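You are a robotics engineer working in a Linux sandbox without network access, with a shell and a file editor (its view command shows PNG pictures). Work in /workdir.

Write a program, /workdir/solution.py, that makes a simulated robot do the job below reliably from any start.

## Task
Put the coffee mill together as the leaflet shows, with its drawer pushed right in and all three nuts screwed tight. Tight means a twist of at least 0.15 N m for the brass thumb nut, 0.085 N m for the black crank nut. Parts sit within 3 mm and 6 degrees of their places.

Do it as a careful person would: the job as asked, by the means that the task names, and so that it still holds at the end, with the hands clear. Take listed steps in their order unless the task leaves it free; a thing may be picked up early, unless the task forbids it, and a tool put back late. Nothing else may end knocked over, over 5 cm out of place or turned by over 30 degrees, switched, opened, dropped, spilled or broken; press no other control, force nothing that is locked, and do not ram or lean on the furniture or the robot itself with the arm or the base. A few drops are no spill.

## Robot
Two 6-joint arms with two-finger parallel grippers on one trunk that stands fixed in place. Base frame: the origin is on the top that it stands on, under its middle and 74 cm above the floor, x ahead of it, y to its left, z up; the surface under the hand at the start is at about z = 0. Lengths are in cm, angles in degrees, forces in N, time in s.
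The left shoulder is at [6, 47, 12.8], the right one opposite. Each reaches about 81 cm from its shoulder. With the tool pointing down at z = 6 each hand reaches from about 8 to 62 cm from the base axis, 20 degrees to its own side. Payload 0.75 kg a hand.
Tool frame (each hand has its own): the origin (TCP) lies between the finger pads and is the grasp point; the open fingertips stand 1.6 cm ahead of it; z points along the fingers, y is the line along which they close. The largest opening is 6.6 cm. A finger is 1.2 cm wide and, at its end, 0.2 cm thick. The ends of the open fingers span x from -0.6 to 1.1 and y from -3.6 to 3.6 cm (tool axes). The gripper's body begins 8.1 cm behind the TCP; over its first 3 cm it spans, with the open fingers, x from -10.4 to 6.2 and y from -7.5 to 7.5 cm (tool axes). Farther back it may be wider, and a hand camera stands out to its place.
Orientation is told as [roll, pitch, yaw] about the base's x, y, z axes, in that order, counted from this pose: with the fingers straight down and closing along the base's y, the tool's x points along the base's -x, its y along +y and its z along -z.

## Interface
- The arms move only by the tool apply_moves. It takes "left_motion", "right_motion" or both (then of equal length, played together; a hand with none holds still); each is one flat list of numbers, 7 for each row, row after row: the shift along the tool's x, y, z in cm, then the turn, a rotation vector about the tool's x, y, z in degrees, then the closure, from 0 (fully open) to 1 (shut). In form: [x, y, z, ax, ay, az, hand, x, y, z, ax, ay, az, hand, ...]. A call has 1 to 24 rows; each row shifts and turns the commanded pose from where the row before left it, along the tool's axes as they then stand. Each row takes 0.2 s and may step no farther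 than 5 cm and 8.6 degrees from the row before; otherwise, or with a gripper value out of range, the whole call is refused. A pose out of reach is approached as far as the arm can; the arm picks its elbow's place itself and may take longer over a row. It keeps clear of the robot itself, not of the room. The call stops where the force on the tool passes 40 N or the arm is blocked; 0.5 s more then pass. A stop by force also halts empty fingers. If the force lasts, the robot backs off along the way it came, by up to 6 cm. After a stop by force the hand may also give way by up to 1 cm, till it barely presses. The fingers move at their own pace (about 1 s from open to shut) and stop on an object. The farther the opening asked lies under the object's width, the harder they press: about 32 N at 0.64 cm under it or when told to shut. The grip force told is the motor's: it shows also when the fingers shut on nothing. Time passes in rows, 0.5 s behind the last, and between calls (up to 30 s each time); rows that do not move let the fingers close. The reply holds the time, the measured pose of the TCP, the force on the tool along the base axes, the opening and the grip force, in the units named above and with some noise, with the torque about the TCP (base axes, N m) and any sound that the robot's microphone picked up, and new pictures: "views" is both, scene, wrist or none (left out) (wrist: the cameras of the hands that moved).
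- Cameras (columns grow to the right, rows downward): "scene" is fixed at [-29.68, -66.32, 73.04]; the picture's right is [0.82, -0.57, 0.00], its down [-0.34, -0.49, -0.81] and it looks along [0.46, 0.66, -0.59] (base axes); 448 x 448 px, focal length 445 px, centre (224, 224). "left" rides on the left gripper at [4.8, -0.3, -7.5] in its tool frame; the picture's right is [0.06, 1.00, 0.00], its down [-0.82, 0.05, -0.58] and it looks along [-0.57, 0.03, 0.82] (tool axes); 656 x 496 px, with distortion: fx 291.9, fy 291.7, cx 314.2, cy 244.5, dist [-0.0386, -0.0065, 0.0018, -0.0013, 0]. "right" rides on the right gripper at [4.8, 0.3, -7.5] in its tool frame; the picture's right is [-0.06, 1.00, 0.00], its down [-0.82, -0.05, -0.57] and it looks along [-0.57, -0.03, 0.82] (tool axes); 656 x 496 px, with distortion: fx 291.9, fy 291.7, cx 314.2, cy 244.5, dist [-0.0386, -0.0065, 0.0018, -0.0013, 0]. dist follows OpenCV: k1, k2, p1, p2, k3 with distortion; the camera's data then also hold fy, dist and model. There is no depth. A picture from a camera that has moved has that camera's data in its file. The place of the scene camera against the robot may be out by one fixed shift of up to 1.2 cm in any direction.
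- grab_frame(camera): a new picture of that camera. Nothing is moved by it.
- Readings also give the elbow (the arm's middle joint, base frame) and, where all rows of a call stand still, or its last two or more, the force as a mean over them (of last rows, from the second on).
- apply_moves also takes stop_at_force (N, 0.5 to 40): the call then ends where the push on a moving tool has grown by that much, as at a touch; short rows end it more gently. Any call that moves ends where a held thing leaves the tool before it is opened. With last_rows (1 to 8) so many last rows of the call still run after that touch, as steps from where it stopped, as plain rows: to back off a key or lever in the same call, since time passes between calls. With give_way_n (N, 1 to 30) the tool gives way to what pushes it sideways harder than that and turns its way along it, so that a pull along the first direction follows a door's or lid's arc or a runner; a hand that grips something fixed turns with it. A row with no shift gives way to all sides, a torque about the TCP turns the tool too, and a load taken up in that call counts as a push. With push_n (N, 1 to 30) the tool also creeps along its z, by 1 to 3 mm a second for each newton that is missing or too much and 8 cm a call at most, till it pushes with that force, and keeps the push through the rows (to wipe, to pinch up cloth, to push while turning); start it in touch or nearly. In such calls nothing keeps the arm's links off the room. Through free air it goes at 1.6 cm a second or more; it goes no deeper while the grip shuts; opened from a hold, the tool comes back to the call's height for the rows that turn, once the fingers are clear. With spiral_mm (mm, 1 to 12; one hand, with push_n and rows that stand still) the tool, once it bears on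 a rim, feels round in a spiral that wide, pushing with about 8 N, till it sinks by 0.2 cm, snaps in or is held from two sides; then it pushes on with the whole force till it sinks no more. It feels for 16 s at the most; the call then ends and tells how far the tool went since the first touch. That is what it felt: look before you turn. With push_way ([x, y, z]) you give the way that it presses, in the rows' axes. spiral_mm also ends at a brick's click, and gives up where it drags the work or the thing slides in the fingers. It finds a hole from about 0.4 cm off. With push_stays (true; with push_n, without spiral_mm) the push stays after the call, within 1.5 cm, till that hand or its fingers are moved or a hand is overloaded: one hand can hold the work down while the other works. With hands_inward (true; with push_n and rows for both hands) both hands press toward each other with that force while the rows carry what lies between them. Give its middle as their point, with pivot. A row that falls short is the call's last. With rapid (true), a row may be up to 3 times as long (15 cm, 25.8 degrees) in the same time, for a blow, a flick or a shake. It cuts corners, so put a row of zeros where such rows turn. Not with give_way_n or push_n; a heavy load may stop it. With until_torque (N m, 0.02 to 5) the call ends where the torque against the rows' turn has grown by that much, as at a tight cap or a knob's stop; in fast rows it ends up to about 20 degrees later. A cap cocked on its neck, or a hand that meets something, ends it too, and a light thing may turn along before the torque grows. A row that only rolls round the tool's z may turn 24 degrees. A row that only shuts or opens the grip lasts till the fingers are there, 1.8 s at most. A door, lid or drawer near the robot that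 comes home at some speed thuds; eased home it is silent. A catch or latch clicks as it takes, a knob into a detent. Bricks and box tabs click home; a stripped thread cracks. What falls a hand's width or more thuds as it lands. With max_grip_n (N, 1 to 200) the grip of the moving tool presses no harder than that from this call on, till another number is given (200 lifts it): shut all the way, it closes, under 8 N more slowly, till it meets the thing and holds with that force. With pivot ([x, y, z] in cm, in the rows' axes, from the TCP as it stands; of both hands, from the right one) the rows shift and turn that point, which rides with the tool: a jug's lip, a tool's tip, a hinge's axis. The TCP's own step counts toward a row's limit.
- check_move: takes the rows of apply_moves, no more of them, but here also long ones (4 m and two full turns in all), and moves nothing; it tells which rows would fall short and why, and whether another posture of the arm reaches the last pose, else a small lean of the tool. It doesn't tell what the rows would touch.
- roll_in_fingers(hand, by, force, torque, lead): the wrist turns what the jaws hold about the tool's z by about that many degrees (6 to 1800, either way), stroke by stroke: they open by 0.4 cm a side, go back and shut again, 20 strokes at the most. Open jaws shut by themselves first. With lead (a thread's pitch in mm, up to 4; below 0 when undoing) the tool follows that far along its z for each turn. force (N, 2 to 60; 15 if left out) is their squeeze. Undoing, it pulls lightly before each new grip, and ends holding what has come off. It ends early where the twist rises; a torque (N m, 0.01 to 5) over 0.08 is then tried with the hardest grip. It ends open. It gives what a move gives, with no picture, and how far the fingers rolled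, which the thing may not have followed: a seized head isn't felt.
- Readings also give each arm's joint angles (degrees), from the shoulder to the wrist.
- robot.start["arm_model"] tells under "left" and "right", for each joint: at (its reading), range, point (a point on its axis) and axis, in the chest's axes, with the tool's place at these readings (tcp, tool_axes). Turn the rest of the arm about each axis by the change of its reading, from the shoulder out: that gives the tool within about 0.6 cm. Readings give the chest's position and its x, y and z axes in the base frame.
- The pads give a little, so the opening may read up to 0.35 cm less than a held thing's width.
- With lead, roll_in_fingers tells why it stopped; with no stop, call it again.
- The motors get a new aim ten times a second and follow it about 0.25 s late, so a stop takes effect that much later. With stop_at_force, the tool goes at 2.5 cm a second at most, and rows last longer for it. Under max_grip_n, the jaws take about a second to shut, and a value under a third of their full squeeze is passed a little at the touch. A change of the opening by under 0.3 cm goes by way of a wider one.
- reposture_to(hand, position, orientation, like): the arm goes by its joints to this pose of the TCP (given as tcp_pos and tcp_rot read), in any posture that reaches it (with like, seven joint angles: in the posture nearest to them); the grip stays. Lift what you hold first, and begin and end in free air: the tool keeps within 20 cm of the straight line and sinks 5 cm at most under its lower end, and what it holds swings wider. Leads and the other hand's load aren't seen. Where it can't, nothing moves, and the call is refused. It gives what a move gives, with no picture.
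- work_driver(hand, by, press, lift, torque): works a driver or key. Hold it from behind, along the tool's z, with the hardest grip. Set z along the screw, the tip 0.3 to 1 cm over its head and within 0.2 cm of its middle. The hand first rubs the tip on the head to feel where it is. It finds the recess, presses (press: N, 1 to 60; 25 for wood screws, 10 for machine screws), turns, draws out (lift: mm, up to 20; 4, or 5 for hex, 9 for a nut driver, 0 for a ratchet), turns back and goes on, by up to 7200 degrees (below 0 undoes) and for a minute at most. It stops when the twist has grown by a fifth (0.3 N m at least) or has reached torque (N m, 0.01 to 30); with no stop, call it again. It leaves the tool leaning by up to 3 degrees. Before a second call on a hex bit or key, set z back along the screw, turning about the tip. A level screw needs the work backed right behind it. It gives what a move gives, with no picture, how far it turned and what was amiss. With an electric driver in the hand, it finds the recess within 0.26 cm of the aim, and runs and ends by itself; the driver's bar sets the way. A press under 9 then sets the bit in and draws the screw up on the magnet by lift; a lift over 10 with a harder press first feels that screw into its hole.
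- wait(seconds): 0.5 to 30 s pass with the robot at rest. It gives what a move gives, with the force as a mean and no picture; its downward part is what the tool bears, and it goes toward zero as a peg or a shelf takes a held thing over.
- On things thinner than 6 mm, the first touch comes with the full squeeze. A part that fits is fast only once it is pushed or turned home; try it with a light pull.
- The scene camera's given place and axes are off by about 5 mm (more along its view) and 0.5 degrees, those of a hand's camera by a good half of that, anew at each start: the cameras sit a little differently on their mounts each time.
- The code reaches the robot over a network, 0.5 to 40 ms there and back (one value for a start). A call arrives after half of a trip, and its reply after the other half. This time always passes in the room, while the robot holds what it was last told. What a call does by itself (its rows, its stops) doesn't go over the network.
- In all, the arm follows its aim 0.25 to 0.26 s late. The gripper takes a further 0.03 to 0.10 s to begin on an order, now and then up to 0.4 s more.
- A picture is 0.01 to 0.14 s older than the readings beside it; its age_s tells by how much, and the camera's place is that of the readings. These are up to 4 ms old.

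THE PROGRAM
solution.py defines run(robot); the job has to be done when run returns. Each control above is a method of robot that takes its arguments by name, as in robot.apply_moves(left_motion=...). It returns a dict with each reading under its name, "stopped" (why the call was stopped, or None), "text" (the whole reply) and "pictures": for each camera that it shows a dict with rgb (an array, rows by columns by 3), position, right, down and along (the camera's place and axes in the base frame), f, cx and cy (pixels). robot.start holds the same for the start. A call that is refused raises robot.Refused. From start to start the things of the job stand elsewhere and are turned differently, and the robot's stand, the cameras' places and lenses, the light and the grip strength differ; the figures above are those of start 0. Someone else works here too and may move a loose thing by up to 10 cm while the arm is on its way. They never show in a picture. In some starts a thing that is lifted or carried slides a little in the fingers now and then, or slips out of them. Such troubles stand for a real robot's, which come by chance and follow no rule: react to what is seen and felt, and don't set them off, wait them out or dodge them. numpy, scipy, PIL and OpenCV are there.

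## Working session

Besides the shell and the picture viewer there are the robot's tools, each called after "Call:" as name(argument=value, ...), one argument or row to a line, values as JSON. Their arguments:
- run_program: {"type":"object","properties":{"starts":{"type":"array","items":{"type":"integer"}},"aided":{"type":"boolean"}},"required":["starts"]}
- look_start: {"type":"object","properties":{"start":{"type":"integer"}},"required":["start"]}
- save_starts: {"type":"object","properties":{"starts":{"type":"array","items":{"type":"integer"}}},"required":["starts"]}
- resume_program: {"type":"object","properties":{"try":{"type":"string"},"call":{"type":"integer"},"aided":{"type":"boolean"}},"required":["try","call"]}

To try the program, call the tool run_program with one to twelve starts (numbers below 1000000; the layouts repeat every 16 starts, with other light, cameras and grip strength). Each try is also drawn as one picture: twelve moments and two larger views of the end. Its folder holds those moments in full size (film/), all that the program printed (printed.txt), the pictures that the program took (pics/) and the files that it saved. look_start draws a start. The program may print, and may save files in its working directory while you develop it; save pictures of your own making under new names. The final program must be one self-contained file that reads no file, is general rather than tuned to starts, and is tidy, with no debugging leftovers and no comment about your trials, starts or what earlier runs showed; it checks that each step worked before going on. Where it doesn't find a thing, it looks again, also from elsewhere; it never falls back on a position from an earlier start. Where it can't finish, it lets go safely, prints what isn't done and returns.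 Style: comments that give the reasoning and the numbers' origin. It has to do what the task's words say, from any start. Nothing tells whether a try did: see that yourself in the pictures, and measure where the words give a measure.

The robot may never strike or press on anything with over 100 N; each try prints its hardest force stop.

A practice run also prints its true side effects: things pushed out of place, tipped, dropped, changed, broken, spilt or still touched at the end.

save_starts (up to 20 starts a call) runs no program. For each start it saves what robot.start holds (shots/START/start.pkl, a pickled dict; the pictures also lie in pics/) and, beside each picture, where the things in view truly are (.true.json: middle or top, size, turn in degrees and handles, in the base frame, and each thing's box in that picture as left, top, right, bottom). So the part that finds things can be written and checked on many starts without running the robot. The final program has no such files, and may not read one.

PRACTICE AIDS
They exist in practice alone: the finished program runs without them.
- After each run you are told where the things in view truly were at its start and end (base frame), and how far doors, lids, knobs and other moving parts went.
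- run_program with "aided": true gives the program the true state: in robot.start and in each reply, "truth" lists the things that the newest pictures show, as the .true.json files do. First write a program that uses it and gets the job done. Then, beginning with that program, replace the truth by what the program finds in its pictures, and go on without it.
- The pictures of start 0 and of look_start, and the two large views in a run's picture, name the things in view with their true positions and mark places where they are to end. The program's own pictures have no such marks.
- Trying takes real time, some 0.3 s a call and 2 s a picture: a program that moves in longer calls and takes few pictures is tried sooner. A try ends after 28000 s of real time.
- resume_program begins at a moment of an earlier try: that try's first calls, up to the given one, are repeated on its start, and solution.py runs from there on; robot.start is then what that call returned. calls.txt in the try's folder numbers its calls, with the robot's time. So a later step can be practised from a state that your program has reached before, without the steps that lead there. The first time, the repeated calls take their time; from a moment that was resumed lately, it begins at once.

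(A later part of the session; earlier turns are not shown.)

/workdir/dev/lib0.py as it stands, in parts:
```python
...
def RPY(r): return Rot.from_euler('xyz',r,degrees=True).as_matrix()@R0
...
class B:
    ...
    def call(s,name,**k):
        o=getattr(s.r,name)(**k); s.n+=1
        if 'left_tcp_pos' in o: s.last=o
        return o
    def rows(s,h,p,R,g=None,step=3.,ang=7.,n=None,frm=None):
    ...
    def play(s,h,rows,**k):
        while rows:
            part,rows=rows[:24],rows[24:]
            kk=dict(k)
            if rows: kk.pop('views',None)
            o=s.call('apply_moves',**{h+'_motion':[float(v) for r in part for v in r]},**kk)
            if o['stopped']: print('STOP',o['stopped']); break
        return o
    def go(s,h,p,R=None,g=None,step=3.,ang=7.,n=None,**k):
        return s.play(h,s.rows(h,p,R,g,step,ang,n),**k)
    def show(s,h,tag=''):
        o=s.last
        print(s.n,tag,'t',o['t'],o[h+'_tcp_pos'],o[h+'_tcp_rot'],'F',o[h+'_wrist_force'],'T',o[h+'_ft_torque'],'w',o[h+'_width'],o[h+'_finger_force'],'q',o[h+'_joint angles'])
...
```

Call:
run_program(
  starts=[0],
  aided=true,
)

```text
start 0: the program ran to its end; ended at 24 s after 29 calls; force stops 1, the hardest at 40 N; side effects: none; picture: runs/003_start0/film.png
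truly, at the start (base frame, cm): small grounds drawer middle [9.1, 15.6, 2.4], turned -88.0 degrees; steel burr spindle middle [1.5, 29.5, 6.6], turned -79.0 degrees; grey ring burr middle [12.3, 27.6, 1.1], turned -86.0 degrees; green iron hopper middle [27.8, 21.8, 2.0], turned -92.0 degrees; white bearing bush middle [14.3, -25.2, 1.0], turned -126.0 degrees; brass hopper cover middle [23.4, -15.8, 0.6], turned -102.0 degrees; black notched collar middle [18.8, -30.9, 0.5], turned -74.0 degrees; balanced steel crank middle [13.9, -15.5, 1.6], turned -98.0 degrees; brass thumb nut middle [8.4, -8.2, 1.3], turned -90.0 degrees; brass thumb nut middle [-2.2, -17.1, 1.3], turned -64.0 degrees; black crank nut middle [2.6, -12.1, 1.0], turned -107.0 degrees; leaflet middle [41.2, -26.6, 13.3], turned -93.0 degrees
truly, at the end (base frame, cm): small grounds drawer middle [9.1, 15.6, 2.4], turned -88.0 degrees; steel burr spindle middle [1.5, 29.5, 6.6], turned -79.0 degrees; grey ring burr middle [12.3, 27.6, 1.1], turned -86.0 degrees; green iron hopper middle [27.8, 21.8, 2.0], turned -92.0 degrees; white bearing bush middle [14.3, -25.2, 1.0], turned -126.0 degrees; brass hopper cover middle [23.4, -15.8, 0.6], turned -102.0 degrees; black notched collar middle [18.8, -30.9, 0.5], turned -74.0 degrees; balanced steel crank middle [13.9, -15.5, 1.6], turned -98.0 degrees; brass thumb nut middle [8.4, -8.2, 1.3], turned -90.0 degrees; brass thumb nut middle [-2.2, -17.1, 1.3], turned -64.0 degrees; black crank nut middle [2.6, -12.1, 1.0], turned -107.0 degrees; cherry mill case middle [18.5, 2.0, 5.9], turned -90.0 degrees; beech spindle block middle [1.5, 29.5, 0.9], turned -79.0 degrees; leaflet middle [41.2, -26.6, 13.3], turned -93.0 degrees
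02] w 6.58 0.1 q [57.4, -18.5, 0.0, 105.6, -0.6, 93.8, 57.2]
23 ((18, 15, 22), (0, 0, -45)) t 21.1 [18.17, 14.89, 22.0] [0.4, -0.2, -44.5] F [-2.8, 8.1, -4.5] T [0.1, 0.12, 0.0] w 6.58 0.1 q [69.5, -3.0, 0.0, 95.1, -0.4, 88.0, 25.0]
25 ((18, 5, 20), (0, 0, -70)) t 22.4 [17.65, 5.03, 20.13] [0.2, -0.1, -69.9] F [-3.5, 11.0, -4.1] T [-0.24, -0.16, 0.03] w 6.58 0.0 q [74.6, 15.1, 0.0, 75.2, -0.2, 89.7, 4.6]
27 ((14, 14, 14), (0, 0, -70)) t 23.8 [14.5, 13.45, 13.61] [0.2, 0.3, -70.6] F [2.0, -10.5, -0.2] T [0.26, -0.01, -0.03] w 6.58 0.0 q [75.9, 0.3, 0.0, 107.5, -0.2, 72.6, 5.3]
[{'name': 'small grounds drawer', 'centre': [9.1, 15.6, 2.4], 'size': [6.6, 13.0, 4.7], 'yaw': -88.0, 'tilt': 0, 'foot_top_z': [0.0, 4.7]}, {'name': 'steel burr spindle', 'centre': [1.5, 29.5, 6.6], 'size': [3.1, 3.1, 11.8], 'yaw': -79.0, 'tilt': 0, 'foot_top_z': [0.7, 12.6]}, {'name': 'grey ring burr', 'centre': [12.3, 27.6, 1.1], 'size': [4.8, 4.8, 2.2], 'yaw': -86.0, 'tilt': 0, 'foot_top_z': [0.0, 2.2]}, {'name': 'green iron hopper', 'centre': [27.8, 21.8, 2.0], 'size': [18.0, 8.4, 4.0], 'yaw': -92.0, 'tilt': 0, 'foot_top_z': [0.0, 4.0]}, {'name': 'white bearing bush', 'centre': [14.3, -25.2, 1.0], 'size': [2.2, 2.2, 2.0], 'yaw': -126.0, 'tilt': 0, 'foot_top_z': [0.0, 2.0]}, {'name': 'brass hopper cover', 'centre': [23.4, -15.8, 0.6], 'size': [8.6, 8.6, 1.2], 'yaw': -102.0, 'tilt': 0, 'foot_top_z': [0.0, 1.2]}, {'name': 'black notched collar', 'centre': [18.8, -30.9, 0.5], 'size': [3.6, 3.6, 0.9], 'yaw': -74.0, 'tilt': 0, 'foot_top_z': [0.0, 0.9]}, {'name': 'balanced steel crank', 'centre': [13.9, -15.5, 1.6], 'size': [12.2, 2.6, 3.1], 'yaw': -98.0, 'tilt': 0, 'foot_top_z': [0.0, 3.1]}, {'name': 'brass thumb nut', 'centre': [8.4, -8.2, 1.3], 'size': [2.1, 2.1, 2.6], 'yaw': -90.0, 'tilt': 0, 'foot_top_z':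 [0.0, 2.7]}, {'name': 'brass thumb nut', 'centre': [-2.2, -17.1, 1.3], 'size': [2.1, 2.1, 2.6], 'yaw': -64.0, 'tilt': 0, 'foot_top_z': [0.0, 2.7]}, {'name': 'black crank nut', 'centre': [2.6, -12.1, 1.0], 'size': [2.3, 2.3, 2.0], 'yaw': -107.0, 'tilt': 0, 'foot_top_z': [0.0, 2.0]}, {'name': 'cherry mill case', 'centre': [18.5, 2.0, 5.9], 'size': [15.0, 15.0, 11.7], 'yaw': -90.0, 'tilt': 0, 'foot_top_z': [0.0, 11.7]}, {'name': 'beech spindle block', 'centre': [1.5, 29.5, 0.9], 'size': [6.4, 6.4, 1.8], 'yaw': -79.0, 'tilt': 0, 'foot_top_z': [0.0, 1.8]}, {'name': 'leaflet', 'centre': [41.2, -26.6, 13.3], 'size': [42.0, 19.3, 26.5], 'yaw': -93.0, 'tilt': 0, 'foot_top_z': [0.0, 26.5]}]
```

```bash
cd /workdir; cut -c1-300 runs/003_start0/printed.txt; ls -R runs/003_start0; cat runs/003_start0/calls.txt | cut -c1-200 | head -8
```

```text
['Refused', '__class__', '__delattr__', '__dict__', '__dir__', '__doc__', '__eq__', '__firstlineno__', '__format__', '__ge__', '__getattr__', '__getattribute__', '__getstate__', '__gt__', '__hash__', '__init__', '__init_subclass__', '__le__', '__lt__', '__module__', '__ne__', '__new__', '__reduce__'
1 ((22, -32, 30), (0, 0, 0)) t 2.2 [22.14, -31.94, 29.88] [0.0, -0.3, 0.2] F [4.1, 4.5, 5.4] T [0.21, -0.13, -0.01] w 6.59 0.0 q [43.2, -24.6, 0.0, 100.6, -0.2, 103.9, 42.9]
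3 ((30, -14, 24), (0, -40, 0)) t 4.2 [29.62, -14.52, 23.76] [-1.0, -39.7, 0.2] F [-3.6, -8.3, -3.9] T [-0.11, 0.1, -0.11] w 6.59 0.1 q [71.6, -2.2, 0.0, 99.6, -39.5, 73.5, 80.3]
5 ((30, -26, 24), (0, -40, 0)) t 5.5 [30.35, -25.44, 24.12] [-0.2, -40.5, 0.1] F [3.2, 8.1, 3.6] T [-0.18, -0.03, -0.11] w 6.59 0.1 q [62.2, -21.3, 0.0, 118.2, -38.6, 67.1, 72.6]
STOP stopped in row 5 (right hand): the arm was blocked (upper arm on something outside); the commanded pose is now the measured one
7 ((30, -38, 24), (0, -40, 0)) t 7.0 [30.08, -32.25, 22.63] [-2.4, -38.3, 3.1] F [-0.2, -4.8, -5.0] T [0.18, 0.01, 0.08] w 6.59 0.0 q [51.8, -32.1, 0.0, 128.0, -33.6, 62.9, 59.4]
STOP stopped in row 3 (right hand): the force on the tool passed its limit at 40 N (the readings are from after the stop); the commanded pose is now the measured one
9 ((27, -38, 17), (0, -40, 0)) t 8.1 [29.11, -33.51, 18.46] [-5.6, -35.8, 5.3] F [-0.1, 0.4, -5.3] T [0.03, -0.1, 0.09] w 6.59 0.0 q [51.7, -32.1, 0.0, 135.2, -34.5, 59.7, 61.4]
11 ((27, -26, 17), (0, -40, 0)) t 9.4 [26.89, -26.11, 17.33] [0.3, -40.5, -0.4] F [-0.8, -6.4, -2.6] T [0.18, 0.1, 0.09] w 6.59 0.0 q [69.2, -22.3, 0.0, 132.3, -43.7, 61.4, 88.2]
13 ((27, -16, 17), (0, -40, 0)) t 10.8 [27.21, -16.08, 16.86] [-0.4, -40.4, 0.5] F [-0.8, -8.1, -1.8] T [0.09, 0.0, 0.13] w 6.59 0.0 q [75.0, -3.5, 0.0, 115.1, -44.0, 64.2, 93.1]
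15 ((23, -26, 25), (0, -50, 0)) t 12.4 [23.15, -25.54, 25.25] [0.4, -49.4, -0.5] F [2.8, 9.1, 1.6] T [0.15, 0.12, 0.2] w 6.59 0.2 q [84.8, -26.7, 0.0, 124.5, -50.0, 80.9, 92.8]
17 ((20, -20, 20), (0, 0, 0)) t 14.6 [19.89, -20.33, 19.88] [-0.4, -0.7, 0.3] F [-2.9, -7.8, -4.9] T [0.16, -0.11, 0.03] w 6.59 0.0 q [63.0, -10.7, 0.0, 107.4, -0.7, 83.3, 62.7]
19 ((10, -20, 15), (0, 0, 45)) t 16.6 [10.31, -19.62, 15.11] [-0.2, 0.1, 44.8] F [2.0, 8.4, 2.1] T [-0.19, -0.04, 0.02] w 6.59 0.0 q [81.1, -13.2, 0.0, 119.2, 0.0, 74.2, 36.3]
dict_keys(['stopped', 'text', 'taken', 'truth', 'pictures'])
taken
21 ((20, 25, 25), (0, 0, 0)) t 19.1 [20.07, 25.39, 24.7] [1.1, -0.1, -0.1] F [-4.2, 6.9, -5.2] T [0.21, 0.29, -0.02] w 6.58 0.1 q [57.4, -18.5, 0.0, 105.6, -0.6, 93.8, 57.2]
23 ((18, 15, 22), (0, 0, -45)) t 21.1 [18.17, 14.89, 22.0] [0.4, -0.2, -44.5] F [-2.8, 8.1, -4.5] T [0.1, 0.12, 0.0] w 6.58 0.1 q [69.5, -3.0, 0.0, 95.1, -0.4, 88.0, 25.0]
25 ((18, 5, 20), (0, 0, -70)) t 22.4 [17.65, 5.03, 20.13] [0.2, -0.1, -69.9] F [-3.5, 11.0, -4.1] T [-0.24, -0.16, 0.03] w 6.58 0.0 q [74.6, 15.1, 0.0, 75.2, -0.2, 89.7, 4.6]
27 ((14, 14, 14), (0, 0, -70)) t 23.8 [14.5, 13.45, 13.61] [0.2, 0.3, -70.6] F [2.0, -10.5, -0.2] T [0.26, -0.01, -0.03] w 6.58 0.0 q [75.9, 0.3, 0.0, 107.5, -0.2, 72.6, 5.3]
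[{'name': 'small grounds drawer', 'centre': [9.1, 15.6, 2.4], 'size': [6.6, 13.0, 4.7], 'yaw': -88.0, 'tilt': 0, 'foot_top_z': [0.0, 4.7]}, {'name': 'steel burr spindle', 'centre': [1.5, 29.5, 6.6], 'size': [3.1, 3.1, 11.8], 'yaw': -79.0, 'tilt': 0, 'foot_top_z': [0.7, 12.6]}, {'name': 'grey ring bu
runs/003_start0:
calls.txt
film
film.png
pics
printed.txt
solution.py

runs/003_start0/film:
00_0s.png
01_6s.png
02_6s.png
03_11s.png
04_11s.png
05_17s.png
06_17s.png
07_22s.png
08_22s.png
09_24s.png
10_24s.png
11_24s.png

runs/003_start0/pics:
000_left.json
000_left.png
000_right.json
000_right.png
000_scene.json
000_scene.png
002_right.json
002_right.png
004_right.json
004_right.png
007_right.json
007_right.png
009_right.json
009_right.png
011_right.json
011_right.png
013_right.json
013_right.png
016_right.json
016_right.png
018_right.json
018_right.png
020_right.json
020_right.png
023_right.json
023_right.png
025_left.json
025_left.png
027_left.json
027_left.png
030_left.json
030_left.png
032_left.json
032_left.png
033_scene.json
033_scene.png
1 2.2 s apply_moves
2 2.2 s grab_frame
3 4.2 s apply_moves
4 4.2 s grab_frame
5 5.5 s apply_moves
6 5.5 s grab_frame
7 7.0 s apply_moves
8 7.0 s grab_frame
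```

View /workdir/runs/003_start0/film.png

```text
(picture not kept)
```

```bash
cd /workdir; cat > dev/mont.py <<'EOF'
import sys,cv2,numpy as np,glob
# usage: mont.py out cols scale rot files...   (file may have :x0,y0,x1,y1 crop)
out,cols,sc,rot=sys.argv[1],int(sys.argv[2]),float(sys.argv[3]),int(sys.argv[4])
ims=[]
crop=None
for f in sys.argv[5:]:
    if f.startswith('crop='): crop=[int(v) for v in f[5:].split(',')]; continue
    im=cv2.imread(f)
    if im is None: print('missing',f); continue
    if crop: im=im[crop[1]:crop[3],crop[0]:crop[2]]
    if rot: im=im[::-1,::-1].copy()
    im=cv2.resize(im,None,fx=sc,fy=sc,interpolation=cv2.INTER_CUBIC if sc>1 else cv2.INTER_AREA)
    cv2.putText(im,'/'.join([f.split('/')[-3][:14],f.split('/')[-1][:-4]]) if f.count('/')>1 else f,(3,14),0,0.45,(0,255,255),1)
    ims.append(im)
H=max(i.shape[0] for i in ims);W=max(i.shape[1] for i in ims)
ims=[cv2.copyMakeBorder(i,0,H-i.shape[0],0,W-i.shape[1],0) for i in ims]
while len(ims)%cols: ims.append(np.zeros_like(ims[0]))
cv2.imwrite(out,np.vstack([np.hstack(ims[i:i+cols]) for i in range(0,len(ims),cols)]))
EOF
P=runs/003_start0/pics; python3 dev/mont.py tmp/m.png 2 1.25 1 $P/004_right.png $P/007_right.png $P/009_right.png $P/011_right.png $P/013_right.png $P/016_right.png
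```

```text
(no output)
```

View /workdir/tmp/m.png

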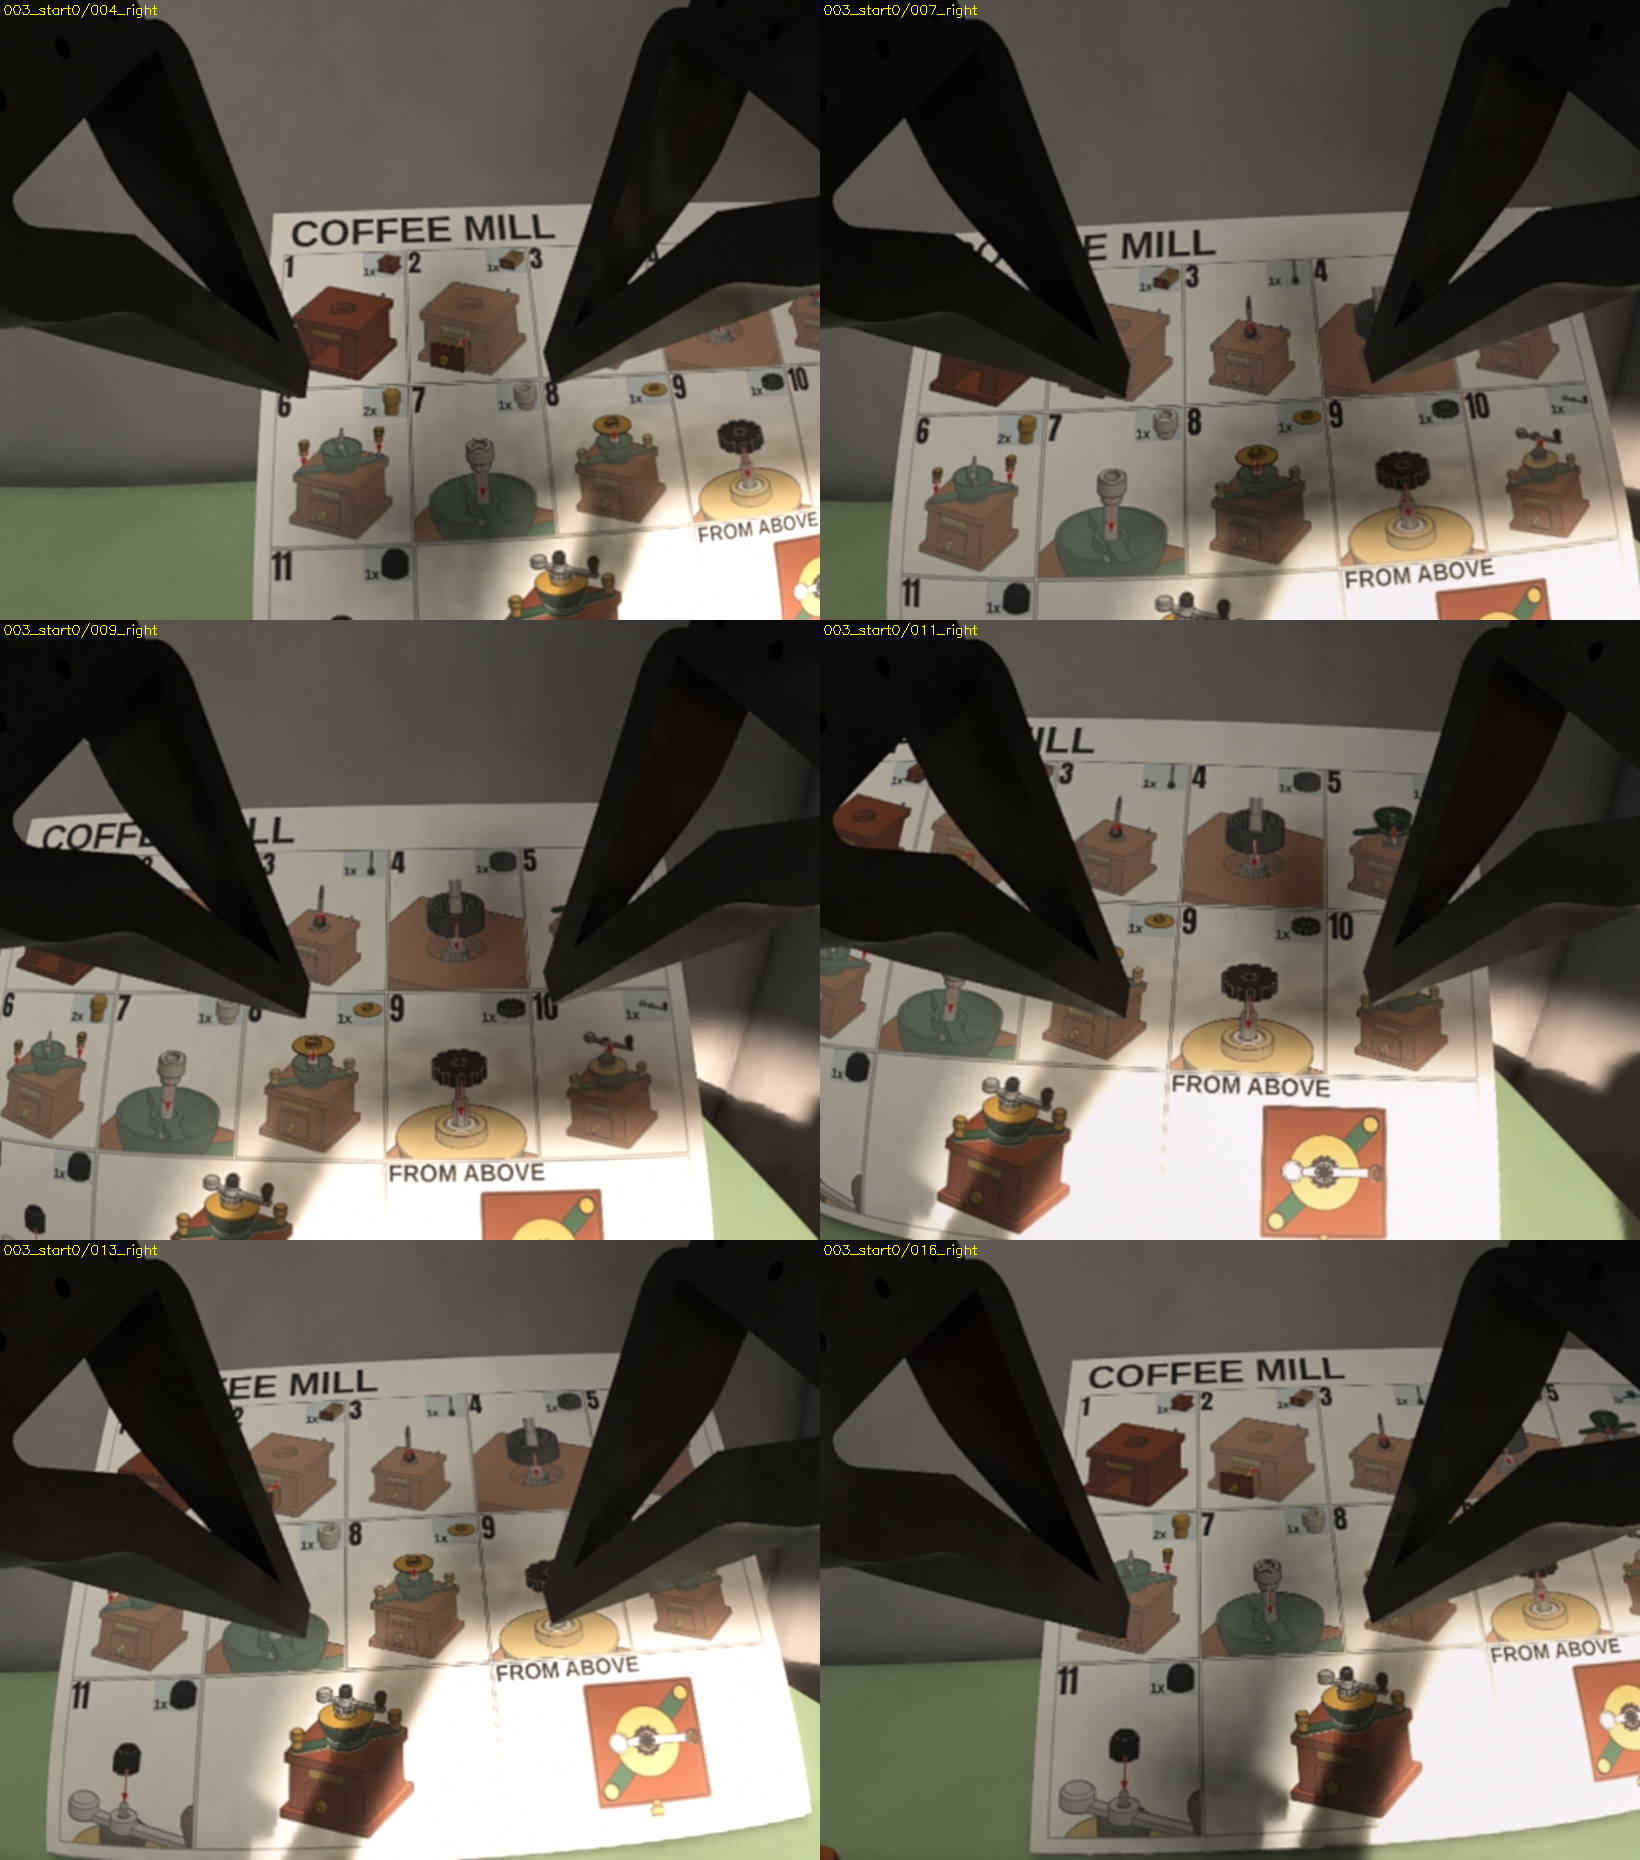

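```bash
cd /workdir; P=runs/003_start0/pics; python3 dev/mont.py tmp/m.png 2 1.25 0 $P/020_right.png $P/023_right.png $P/025_left.png $P/027_left.png $P/030_left.png $P/032_left.png
```

```text
(no output)
```

View /workdir/tmp/m.png

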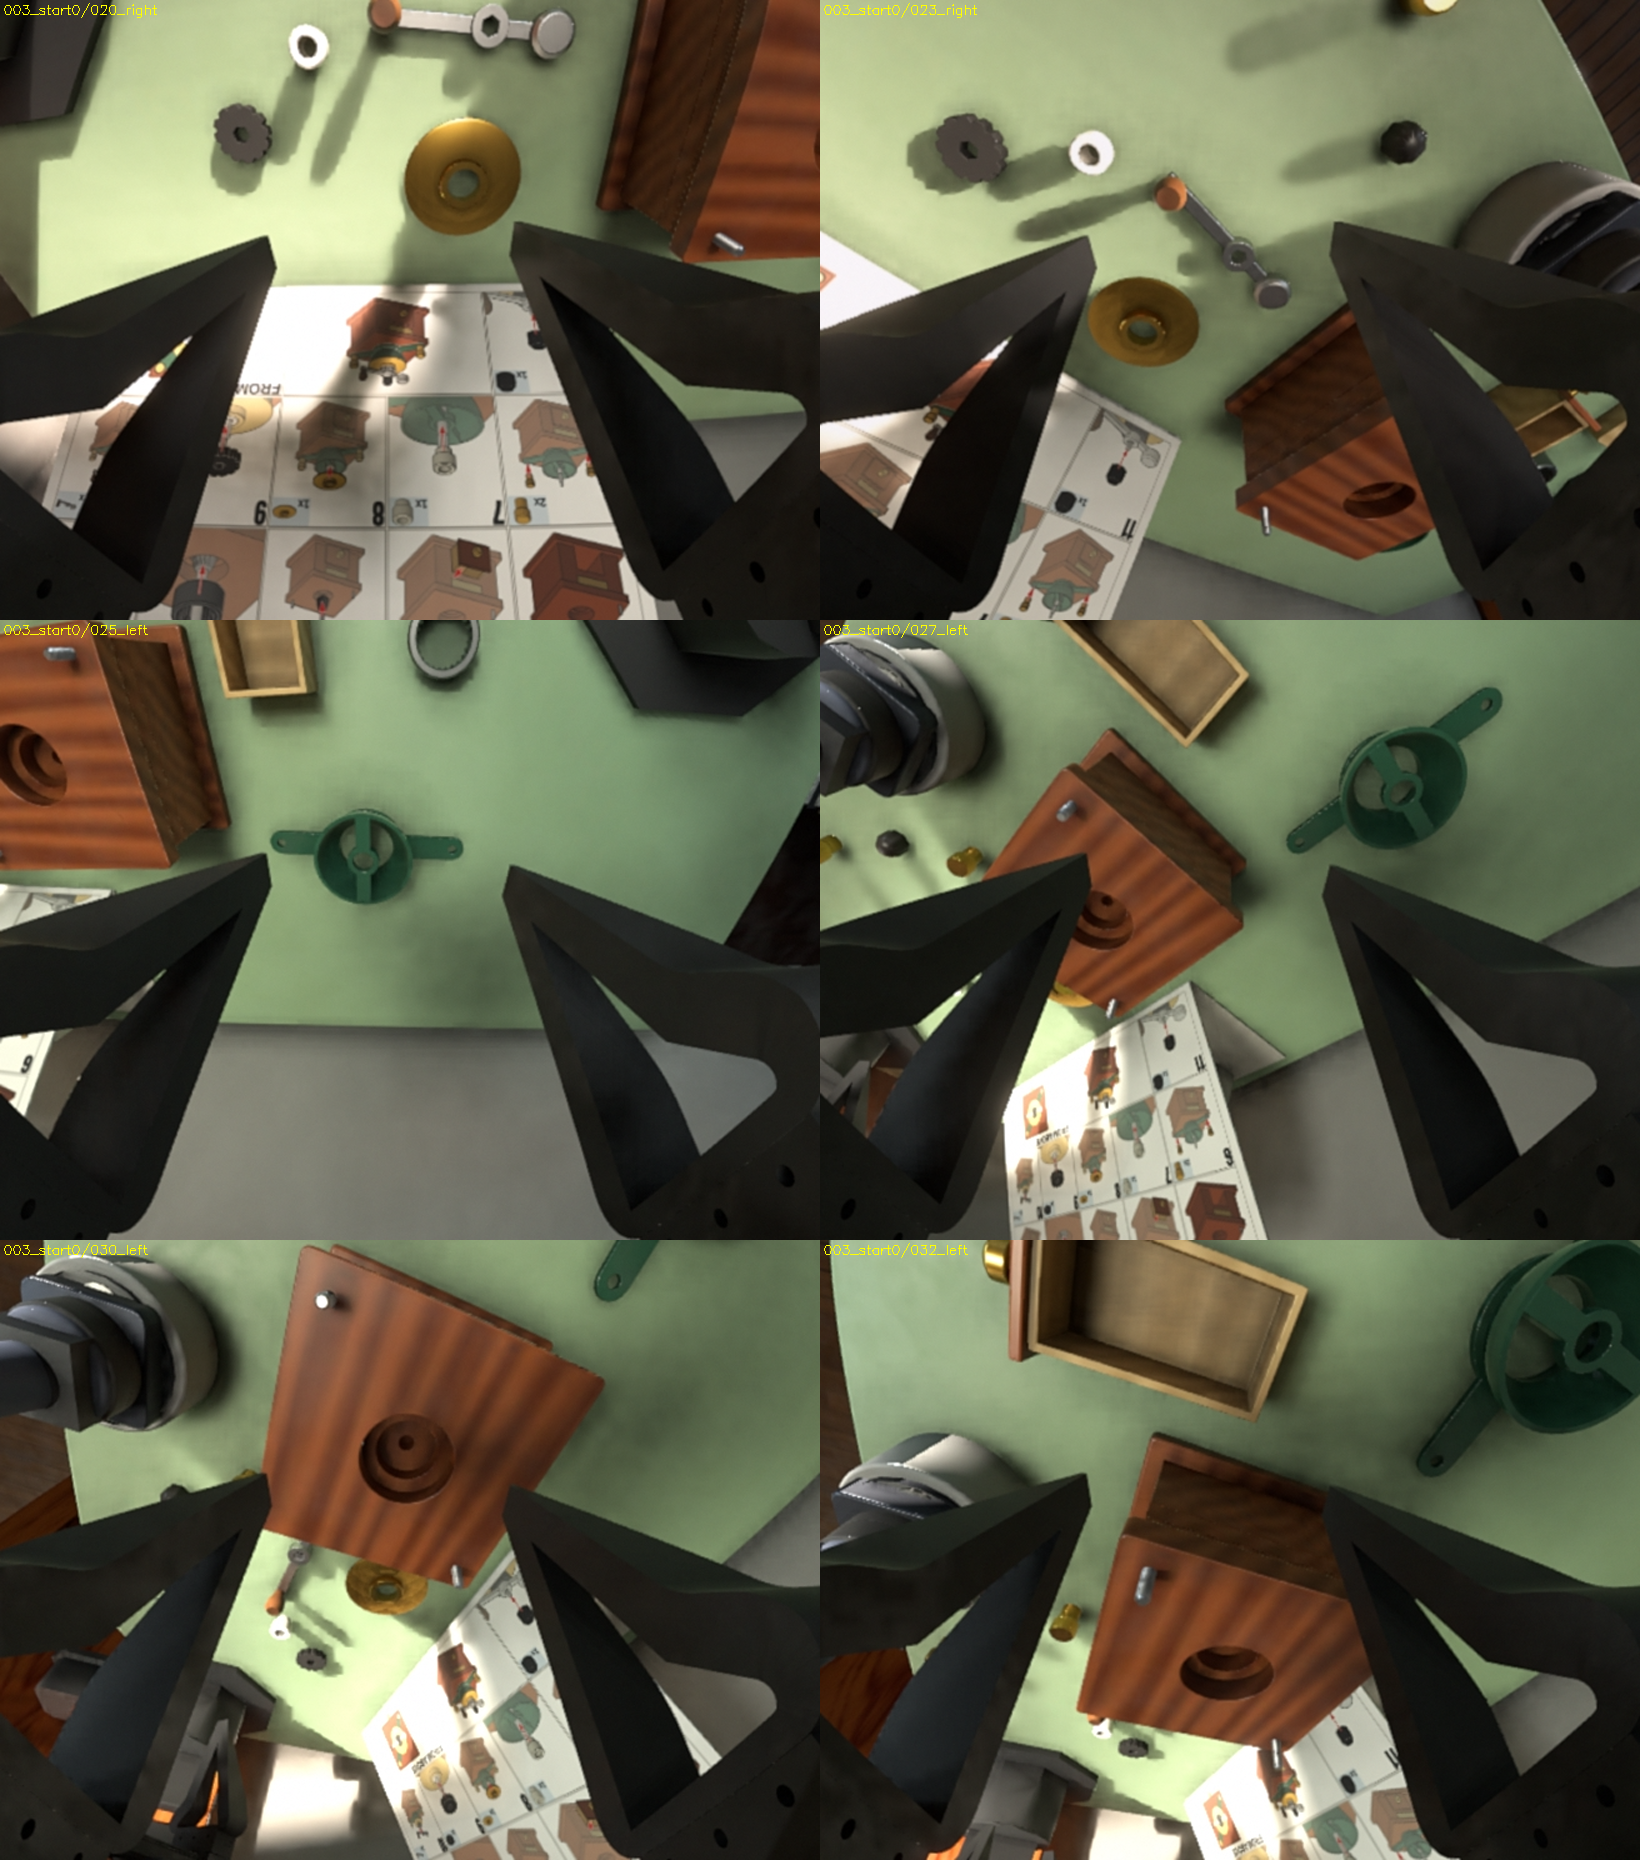

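```bash
cd /workdir; cat >> dev/lib0.py <<'EOF'
    def rec(s,cam,tag=''):
        o=s.call('grab_frame',camera=cam); p=o['pictures'][cam]
        d={k:v for k,v in s.last.items() if k not in('pictures','text','arm_model','truth')}
        d.update(pic=p,cam=cam,tag=tag,truth=o.get('truth'))
        s.log.append(d); return p
    def save(s,name='log.pkl'):
        pickle.dump({'log':s.log,'arm_model':s.r.start.get('arm_model')},open(name,'wb'))
    def idle(s,h,n=1,**k):
        return s.play(h,[[0,0,0,0,0,0,s.g[h]]]*n,**k)
EOF
cat > dev/e2.py <<'EOF'
def run(robot):
    b=B(robot)
    h='left'
    b.go(h,(20,20,25),(0,0,-45)); b.show(h)
    for i in range(3):
        b.idle(h); b.show(h,'idle')
    # small steps
    for ax in range(3):
        for sgn in (1,-1):
            for i in range(7):
                r=[0.]*7; r[ax]=0.15*sgn
                b.play(h,[r]); b.show(h,'ax%d %d'%(ax,sgn))
    for p,R in [((0,0,15),(0,0,-90)),((2,6,8),(0,0,-90)),((2,8,6),(0,0,0)),((4,2,6),(0,0,0)),((0,0,3),(0,0,0))]:
        o=robot.check_move(left_motion=[float(v) for r in b.rows(h,p,R,n=8) for v in r]); print(p,R,o['text'])
    rng=np.random.default_rng(0)
    c=np.array([18.5,2,10])
    for h,y0 in(('left',-80),('right',80)):
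        if h=='right': b.go(h,(22,-30,28),(0,0,30))
        for i in range(16):
            yaw=y0+[-60,-20,20,60][i//4]*(1 if h=='left' else -1)
            R=RPY([rng.uniform(-8,8),rng.uniform(-8,8),yaw])
            p=c+[0,0,rng.uniform(7,16)]+R[:,0]*rng.uniform(0,4)+R[:,1]*rng.uniform(-2,2)
            b.go(h,p,R); b.idle(h); b.show(h); b.rec(h)
        b.go(h,(25,30*(1 if h=='left' else -1),30),(0,0,0))
    b.save()
EOF
cat dev/lib0.py dev/e2.py > solution.py
```

```text
(no output)
```

Call:
run_program(
  starts=[0,2],
  aided=true,
)

```text
start 0: the program ran to its end; ended at 109 s after 150 calls; force stops 0; side effects: none; picture: runs/004_start0/film.png
truly, at the start (base frame, cm): small grounds drawer middle [9.1, 15.6, 2.4], turned -88.0 degrees; steel burr spindle middle [1.5, 29.5, 6.6], turned -79.0 degrees; grey ring burr middle [12.3, 27.6, 1.1], turned -86.0 degrees; green iron hopper middle [27.8, 21.8, 2.0], turned -92.0 degrees; white bearing bush middle [14.3, -25.2, 1.0], turned -126.0 degrees; brass hopper cover middle [23.4, -15.8, 0.6], turned -102.0 degrees; black notched collar middle [18.8, -30.9, 0.5], turned -74.0 degrees; balanced steel crank middle [13.9, -15.5, 1.6], turned -98.0 degrees; brass thumb nut middle [8.4, -8.2, 1.3], turned -90.0 degrees; brass thumb nut middle [-2.2, -17.1, 1.3], turned -64.0 degrees; black crank nut middle [2.6, -12.1, 1.0], turned -107.0 degrees; leaflet middle [41.2, -26.6, 13.3], turned -93.0 degrees
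truly, at the end (base frame, cm): small grounds drawer middle [9.1, 15.6, 2.4], turned -88.0 degrees; steel burr spindle middle [1.5, 29.5, 6.6], turned -79.0 degrees; grey ring burr middle [12.3, 27.6, 1.1], turned -86.0 degrees; green iron hopper middle [27.8, 21.8, 2.0], turned -92.0 degrees; white bearing bush middle [14.3, -25.2, 1.0], turned -126.0 degrees; brass hopper cover middle [23.4, -15.8, 0.6], turned -102.0 degrees; black notched collar middle [18.8, -30.9, 0.5], turned -74.0 degrees; balanced steel crank middle [13.9, -15.5, 1.6], turned -98.0 degrees; brass thumb nut middle [8.4, -8.2, 1.3], turned -90.0 degrees; brass thumb nut middle [-2.2, -17.1, 1.3], turned -64.0 degrees; black crank nut middle [2.6, -12.1, 1.0], turned -107.0 degrees; leaflet middle [41.2, -26.6, 13.3], turned -93.0 degrees; beech spindle block middle [1.5, 29.5, 0.9], turned -79.0 degrees; cherry mill case middle [18.5, 2.0, 5.9], turned -90.0 degrees
-1.0, 2.6, -20.0] F [2.2, -6.5, -0.8] T [0.28, 0.17, -0.08] w 6.58 0.0 q [77.1, 19.1, 0.0, 58.3, 2.9, 103.1, 57.8]
98  t 77.8 [21.04, -0.11, 21.31] [4.9, 0.7, 140.0] F [-6.0, -17.9, -8.1] T [0.22, -0.12, -0.04] w 6.59 0.0 q [71.8, 34.0, 0.0, 42.7, 1.2, 108.1, -67.9]
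101  t 79.5 [18.28, 0.83, 25.62] [3.5, 3.2, 140.2] F [-1.5, -7.6, -2.1] T [0.22, 0.0, 0.07] w 6.59 0.0 q [76.1, 44.4, 0.0, 14.6, -1.7, 125.5, -65.0]
104  t 81.5 [19.76, -1.22, 16.72] [7.7, 7.5, 139.9] F [6.0, 19.7, 2.8] T [-0.17, 0.07, -0.03] w 6.59 0.0 q [74.7, 33.1, 0.0, 53.8, -3.6, 103.3, -65.3]
107  t 83.4 [20.36, -1.69, 26.52] [6.5, -5.4, 140.2] F [-6.7, -17.6, -10.8] T [0.18, -0.12, -0.04] w 6.59 0.0 q [69.4, 32.8, 0.0, 34.6, 8.1, 116.7, -67.8]
110  t 85.8 [20.23, -1.17, 23.01] [0.4, -3.7, 100.2] F [6.4, 18.7, 6.9] T [-0.17, 0.13, 0.03] w 6.59 0.1 q [71.9, 23.4, 0.0, 57.1, 2.1, 96.5, -28.1]
113  t 87.6 [17.65, 1.33, 26.38] [0.0, -1.9, 99.8] F [-4.9, -19.6, -10.8] T [0.25, 0.01, -0.01] w 6.59 0.2 q [76.1, 33.5, 0.0, 33.2, 0.8, 111.5, -23.4]
116  t 89.2 [17.63, 2.01, 22.38] [2.2, -6.4, 99.8] F [5.2, 20.2, 7.0] T [-0.2, -0.03, -0.02] w 6.59 0.2 q [74.8, 27.5, 0.0, 51.8, 4.7, 95.8, -24.5]
119  t 91.1 [20.52, -0.9, 19.46] [-0.1, 5.2, 100.0] F [0.6, 1.6, 4.5] T [0.0, 0.09, 0.02] w 6.59 0.1 q [73.5, 30.0, 0.0, 53.3, -2.5, 101.4, -27.0]
122  t 93.6 [18.26, -0.28, 23.98] [-3.1, 0.7, 60.2] F [0.9, 0.1, -5.6] T [0.24, 0.04, 0.04] w 6.59 0.2 q [76.4, 29.3, 0.0, 45.5, -2.9, 106.8, 15.4]
125  t 95.3 [18.94, 0.95, 20.46] [-3.9, 5.0, 59.8] F [-4.7, -18.5, -7.5] T [0.22, 0.04, 0.03] w 6.59 0.1 q [75.9, 36.0, 0.0, 41.0, -2.5, 108.9, 15.1]
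128  t 97.2 [18.1, 0.01, 23.31] [0.9, 1.7, 60.0] F [6.6, 21.2, 7.9] T [-0.2, -0.06, 0.0] w 6.59 0.1 q [75.0, 29.5, 0.0, 46.5, 1.4, 105.5, 15.4]
131  t 98.7 [17.06, -1.65, 23.0] [-1.0, 4.9, 60.0] F [2.0, 8.7, -0.2] T [0.24, -0.02, 0.01] w 6.59 0.0 q [76.1, 27.4, 0.0, 50.7, 0.4, 107.0, 16.1]
134  t 101.2 [17.98, 1.15, 25.56] [1.3, 1.1, 20.4] F [-4.6, -18.9, -10.1] T [0.2, -0.02, -0.01] w 6.59 0.1 q [75.4, 33.6, 0.0, 34.8, 1.8, 111.2, 55.6]
137  t 102.8 [16.51, 3.03, 23.46] [5.6, -6.6, 20.0] F [4.0, 19.8, 7.7] T [-0.19, 0.12, 0.03] w 6.59 0.0 q [79.2, 27.1, 0.0, 50.6, -2.7, 94.1, 58.4]
140  t 104.7 [16.56, 0.29, 19.09] [-6.1, -3.3, 19.8] F [-0.4, 1.8, 2.8] T [0.21, 0.07, 0.07] w 6.59 0.1 q [79.8, 29.2, 0.0, 55.4, -5.9, 99.1, 59.4]
143  t 106.4 [15.89, -0.88, 17.15] [1.7, 7.7, 19.3] F [5.7, 16.6, 3.1] T [-0.26, 0.0, 0.01] w 6.59 0.0 q [74.8, 25.1, 0.0, 65.8, 7.3, 92.0, 55.7]

start 2: the program ran to its end; ended at 108 s after 150 calls; force stops 0; side effects: none; picture: runs/004_start2/film.png
truly, at the start (base frame, cm): small grounds drawer middle [12.5, 11.9, 2.4], turned -85.0 degrees; steel burr spindle middle [4.1, 23.8, 6.6], turned -113.0 degrees; grey ring burr middle [25.4, 14.4, 1.1], turned -57.0 degrees; green iron hopper middle [38.1, 8.9, 2.0], turned -70.0 degrees; white bearing bush middle [2.5, -23.0, 1.0], turned -126.0 degrees; brass hopper cover middle [23.8, -19.0, 0.6], turned -105.0 degrees; black notched collar middle [23.4, -31.6, 0.5], turned -65.0 degrees; balanced steel crank middle [9.7, -19.9, 1.6], turned -76.0 degrees; brass thumb nut middle [6.6, -5.8, 1.3], turned -68.0 degrees; black crank nut middle [4.9, -29.9, 1.0], turned -62.0 degrees; leaflet middle [41.1, -27.5, 13.3], turned -91.0 degrees; cherry mill case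 middle [18.5, -3.0, 5.9], turned -90.0 degrees
truly, at the end (base frame, cm): small grounds drawer middle [12.5, 11.9, 2.4], turned -85.0 degrees; steel burr spindle middle [4.1, 23.8, 6.6], turned -113.0 degrees; grey ring burr middle [25.4, 14.4, 1.1], turned -57.0 degrees; green iron hopper middle [38.1, 8.9, 2.0], turned -70.0 degrees; white bearing bush middle [2.5, -23.0, 1.0], turned -126.0 degrees; brass hopper cover middle [23.8, -19.0, 0.6], turned -105.0 degrees; black notched collar middle [23.4, -31.6, 0.5], turned -65.0 degrees; balanced steel crank middle [9.7, -19.9, 1.6], turned -76.0 degrees; brass thumb nut middle [6.6, -5.8, 1.3], turned -68.0 degrees; brass thumb nut middle [-2.9, -23.2, 1.3], turned -85.0 degrees; black crank nut middle [4.9, -29.9, 1.0], turned -62.0 degrees; leaflet middle [41.1, -27.5, 13.3], turned -91.0 degrees; beech spindle block middle [4.1, 23.8, 0.9], turned -113.0 degrees; cherry mill case middle [18.5, -3.0, 5.9], turned -90.0 degrees
-1.0, 2.5, -20.0] F [0.2, -1.7, -4.1] T [-0.06, 0.04, -0.04] w 6.61 0.0 q [77.2, 18.9, 0.0, 58.5, 2.7, 103.0, 57.9]
98  t 76.2 [20.83, 0.14, 21.85] [3.8, 0.4, 140.1] F [-5.1, -17.1, -8.5] T [0.32, -0.11, -0.03] w 6.61 0.3 q [72.1, 33.6, 0.0, 42.4, 1.1, 107.7, -67.8]
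101  t 77.9 [18.53, 1.04, 25.13] [3.6, 3.1, 140.8] F [-1.8, -6.9, -1.9] T [0.32, 0.02, 0.04] w 6.61 0.0 q [75.9, 44.7, 0.0, 15.2, -1.6, 124.8, -65.7]
104  t 79.8 [19.62, -1.4, 16.69] [8.2, 8.0, 140.0] F [5.8, 20.2, 3.8] T [-0.29, 0.19, -0.01] w 6.61 0.1 q [74.9, 33.1, 0.0, 53.9, -3.9, 103.8, -65.1]
107  t 81.8 [20.46, -1.74, 26.73] [6.1, -6.0, 140.2] F [-4.2, -10.9, -5.2] T [0.02, -0.1, -0.04] w 6.61 0.1 q [69.1, 32.3, 0.0, 35.1, 8.4, 116.2, -68.0]
110  t 84.3 [20.23, -1.12, 22.9] [0.2, -3.6, 99.9] F [5.3, 17.8, 5.4] T [-0.26, 0.17, 0.05] w 6.61 0.1 q [72.0, 23.3, 0.0, 57.4, 1.8, 96.2, -27.7]
113  t 86.0 [17.7, 1.37, 26.32] [0.0, -1.9, 100.0] F [-4.7, -17.8, -9.6] T [0.32, 0.06, 0.03] w 6.61 0.0 q [76.1, 33.6, 0.0, 33.2, 0.8, 111.4, -23.7]
116  t 87.5 [17.55, 2.16, 22.52] [2.3, -5.9, 100.1] F [5.1, 20.2, 6.7] T [-0.32, 0.01, 0.01] w 6.61 0.2 q [75.0, 28.6, 0.0, 49.8, 4.6, 97.3, -24.5]
119  t 89.4 [20.4, -1.07, 19.36] [-0.4, 4.7, 99.7] F [0.8, -1.1, 0.7] T [0.27, 0.01, 0.04] w 6.61 0.1 q [73.6, 28.9, 0.0, 55.2, -2.4, 100.0, -26.5]
122  t 91.9 [18.51, -0.58, 24.35] [-3.0, 0.7, 60.0] F [-1.7, -6.0, -6.2] T [0.3, 0.01, 0.05] w 6.61 0.0 q [76.1, 28.8, 0.0, 45.6, -2.8, 107.1, 15.2]
125  t 93.7 [18.86, 1.27, 20.06] [-4.0, 4.9, 60.0] F [-4.5, -18.1, -7.6] T [0.32, 0.01, 0.04] w 6.61 0.0 q [76.1, 36.7, 0.0, 40.6, -2.6, 108.6, 15.1]
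128  t 95.3 [18.27, -0.24, 23.34] [1.1, 2.1, 59.9] F [1.7, 9.5, 0.7] T [-0.02, -0.07, -0.01] w 6.61 0.0 q [74.7, 29.2, 0.0, 46.9, 1.6, 105.7, 15.2]
131  t 96.8 [17.13, -1.42, 23.11] [-1.2, 4.8, 60.1] F [4.9, 18.3, 4.9] T [0.31, -0.01, 0.01] w 6.61 0.0 q [76.2, 28.1, 0.0, 49.3, 0.2, 107.6, 16.0]
134  t 99.5 [17.77, 1.03, 25.6] [1.4, 1.0, 20.3] F [-4.7, -16.9, -10.3] T [0.28, -0.17, -0.03] w 6.61 0.1 q [75.6, 32.8, 0.0, 36.1, 1.8, 110.5, 55.9]
137  t 101.2 [16.68, 2.83, 23.26] [5.6, -6.5, 19.9] F [3.3, 19.2, 6.7] T [-0.29, 0.17, 0.05] w 6.61 0.0 q [78.9, 26.6, 0.0, 51.9, -2.7, 93.4, 58.4]
140  t 103.0 [16.18, 0.38, 19.15] [-6.2, -3.3, 19.6] F [-0.5, 1.2, 3.4] T [0.22, 0.07, 0.07] w 6.61 0.2 q [80.3, 29.2, 0.0, 55.2, -5.9, 99.3, 60.0]
143  t 104.9 [15.96, -0.81, 17.15] [1.6, 8.0, 19.9] F [2.1, 12.2, 0.8] T [-0.05, 0.12, 0.0] w 6.61 0.1 q [74.7, 25.6, 0.0, 65.1, 7.5, 92.6, 54.9]
```

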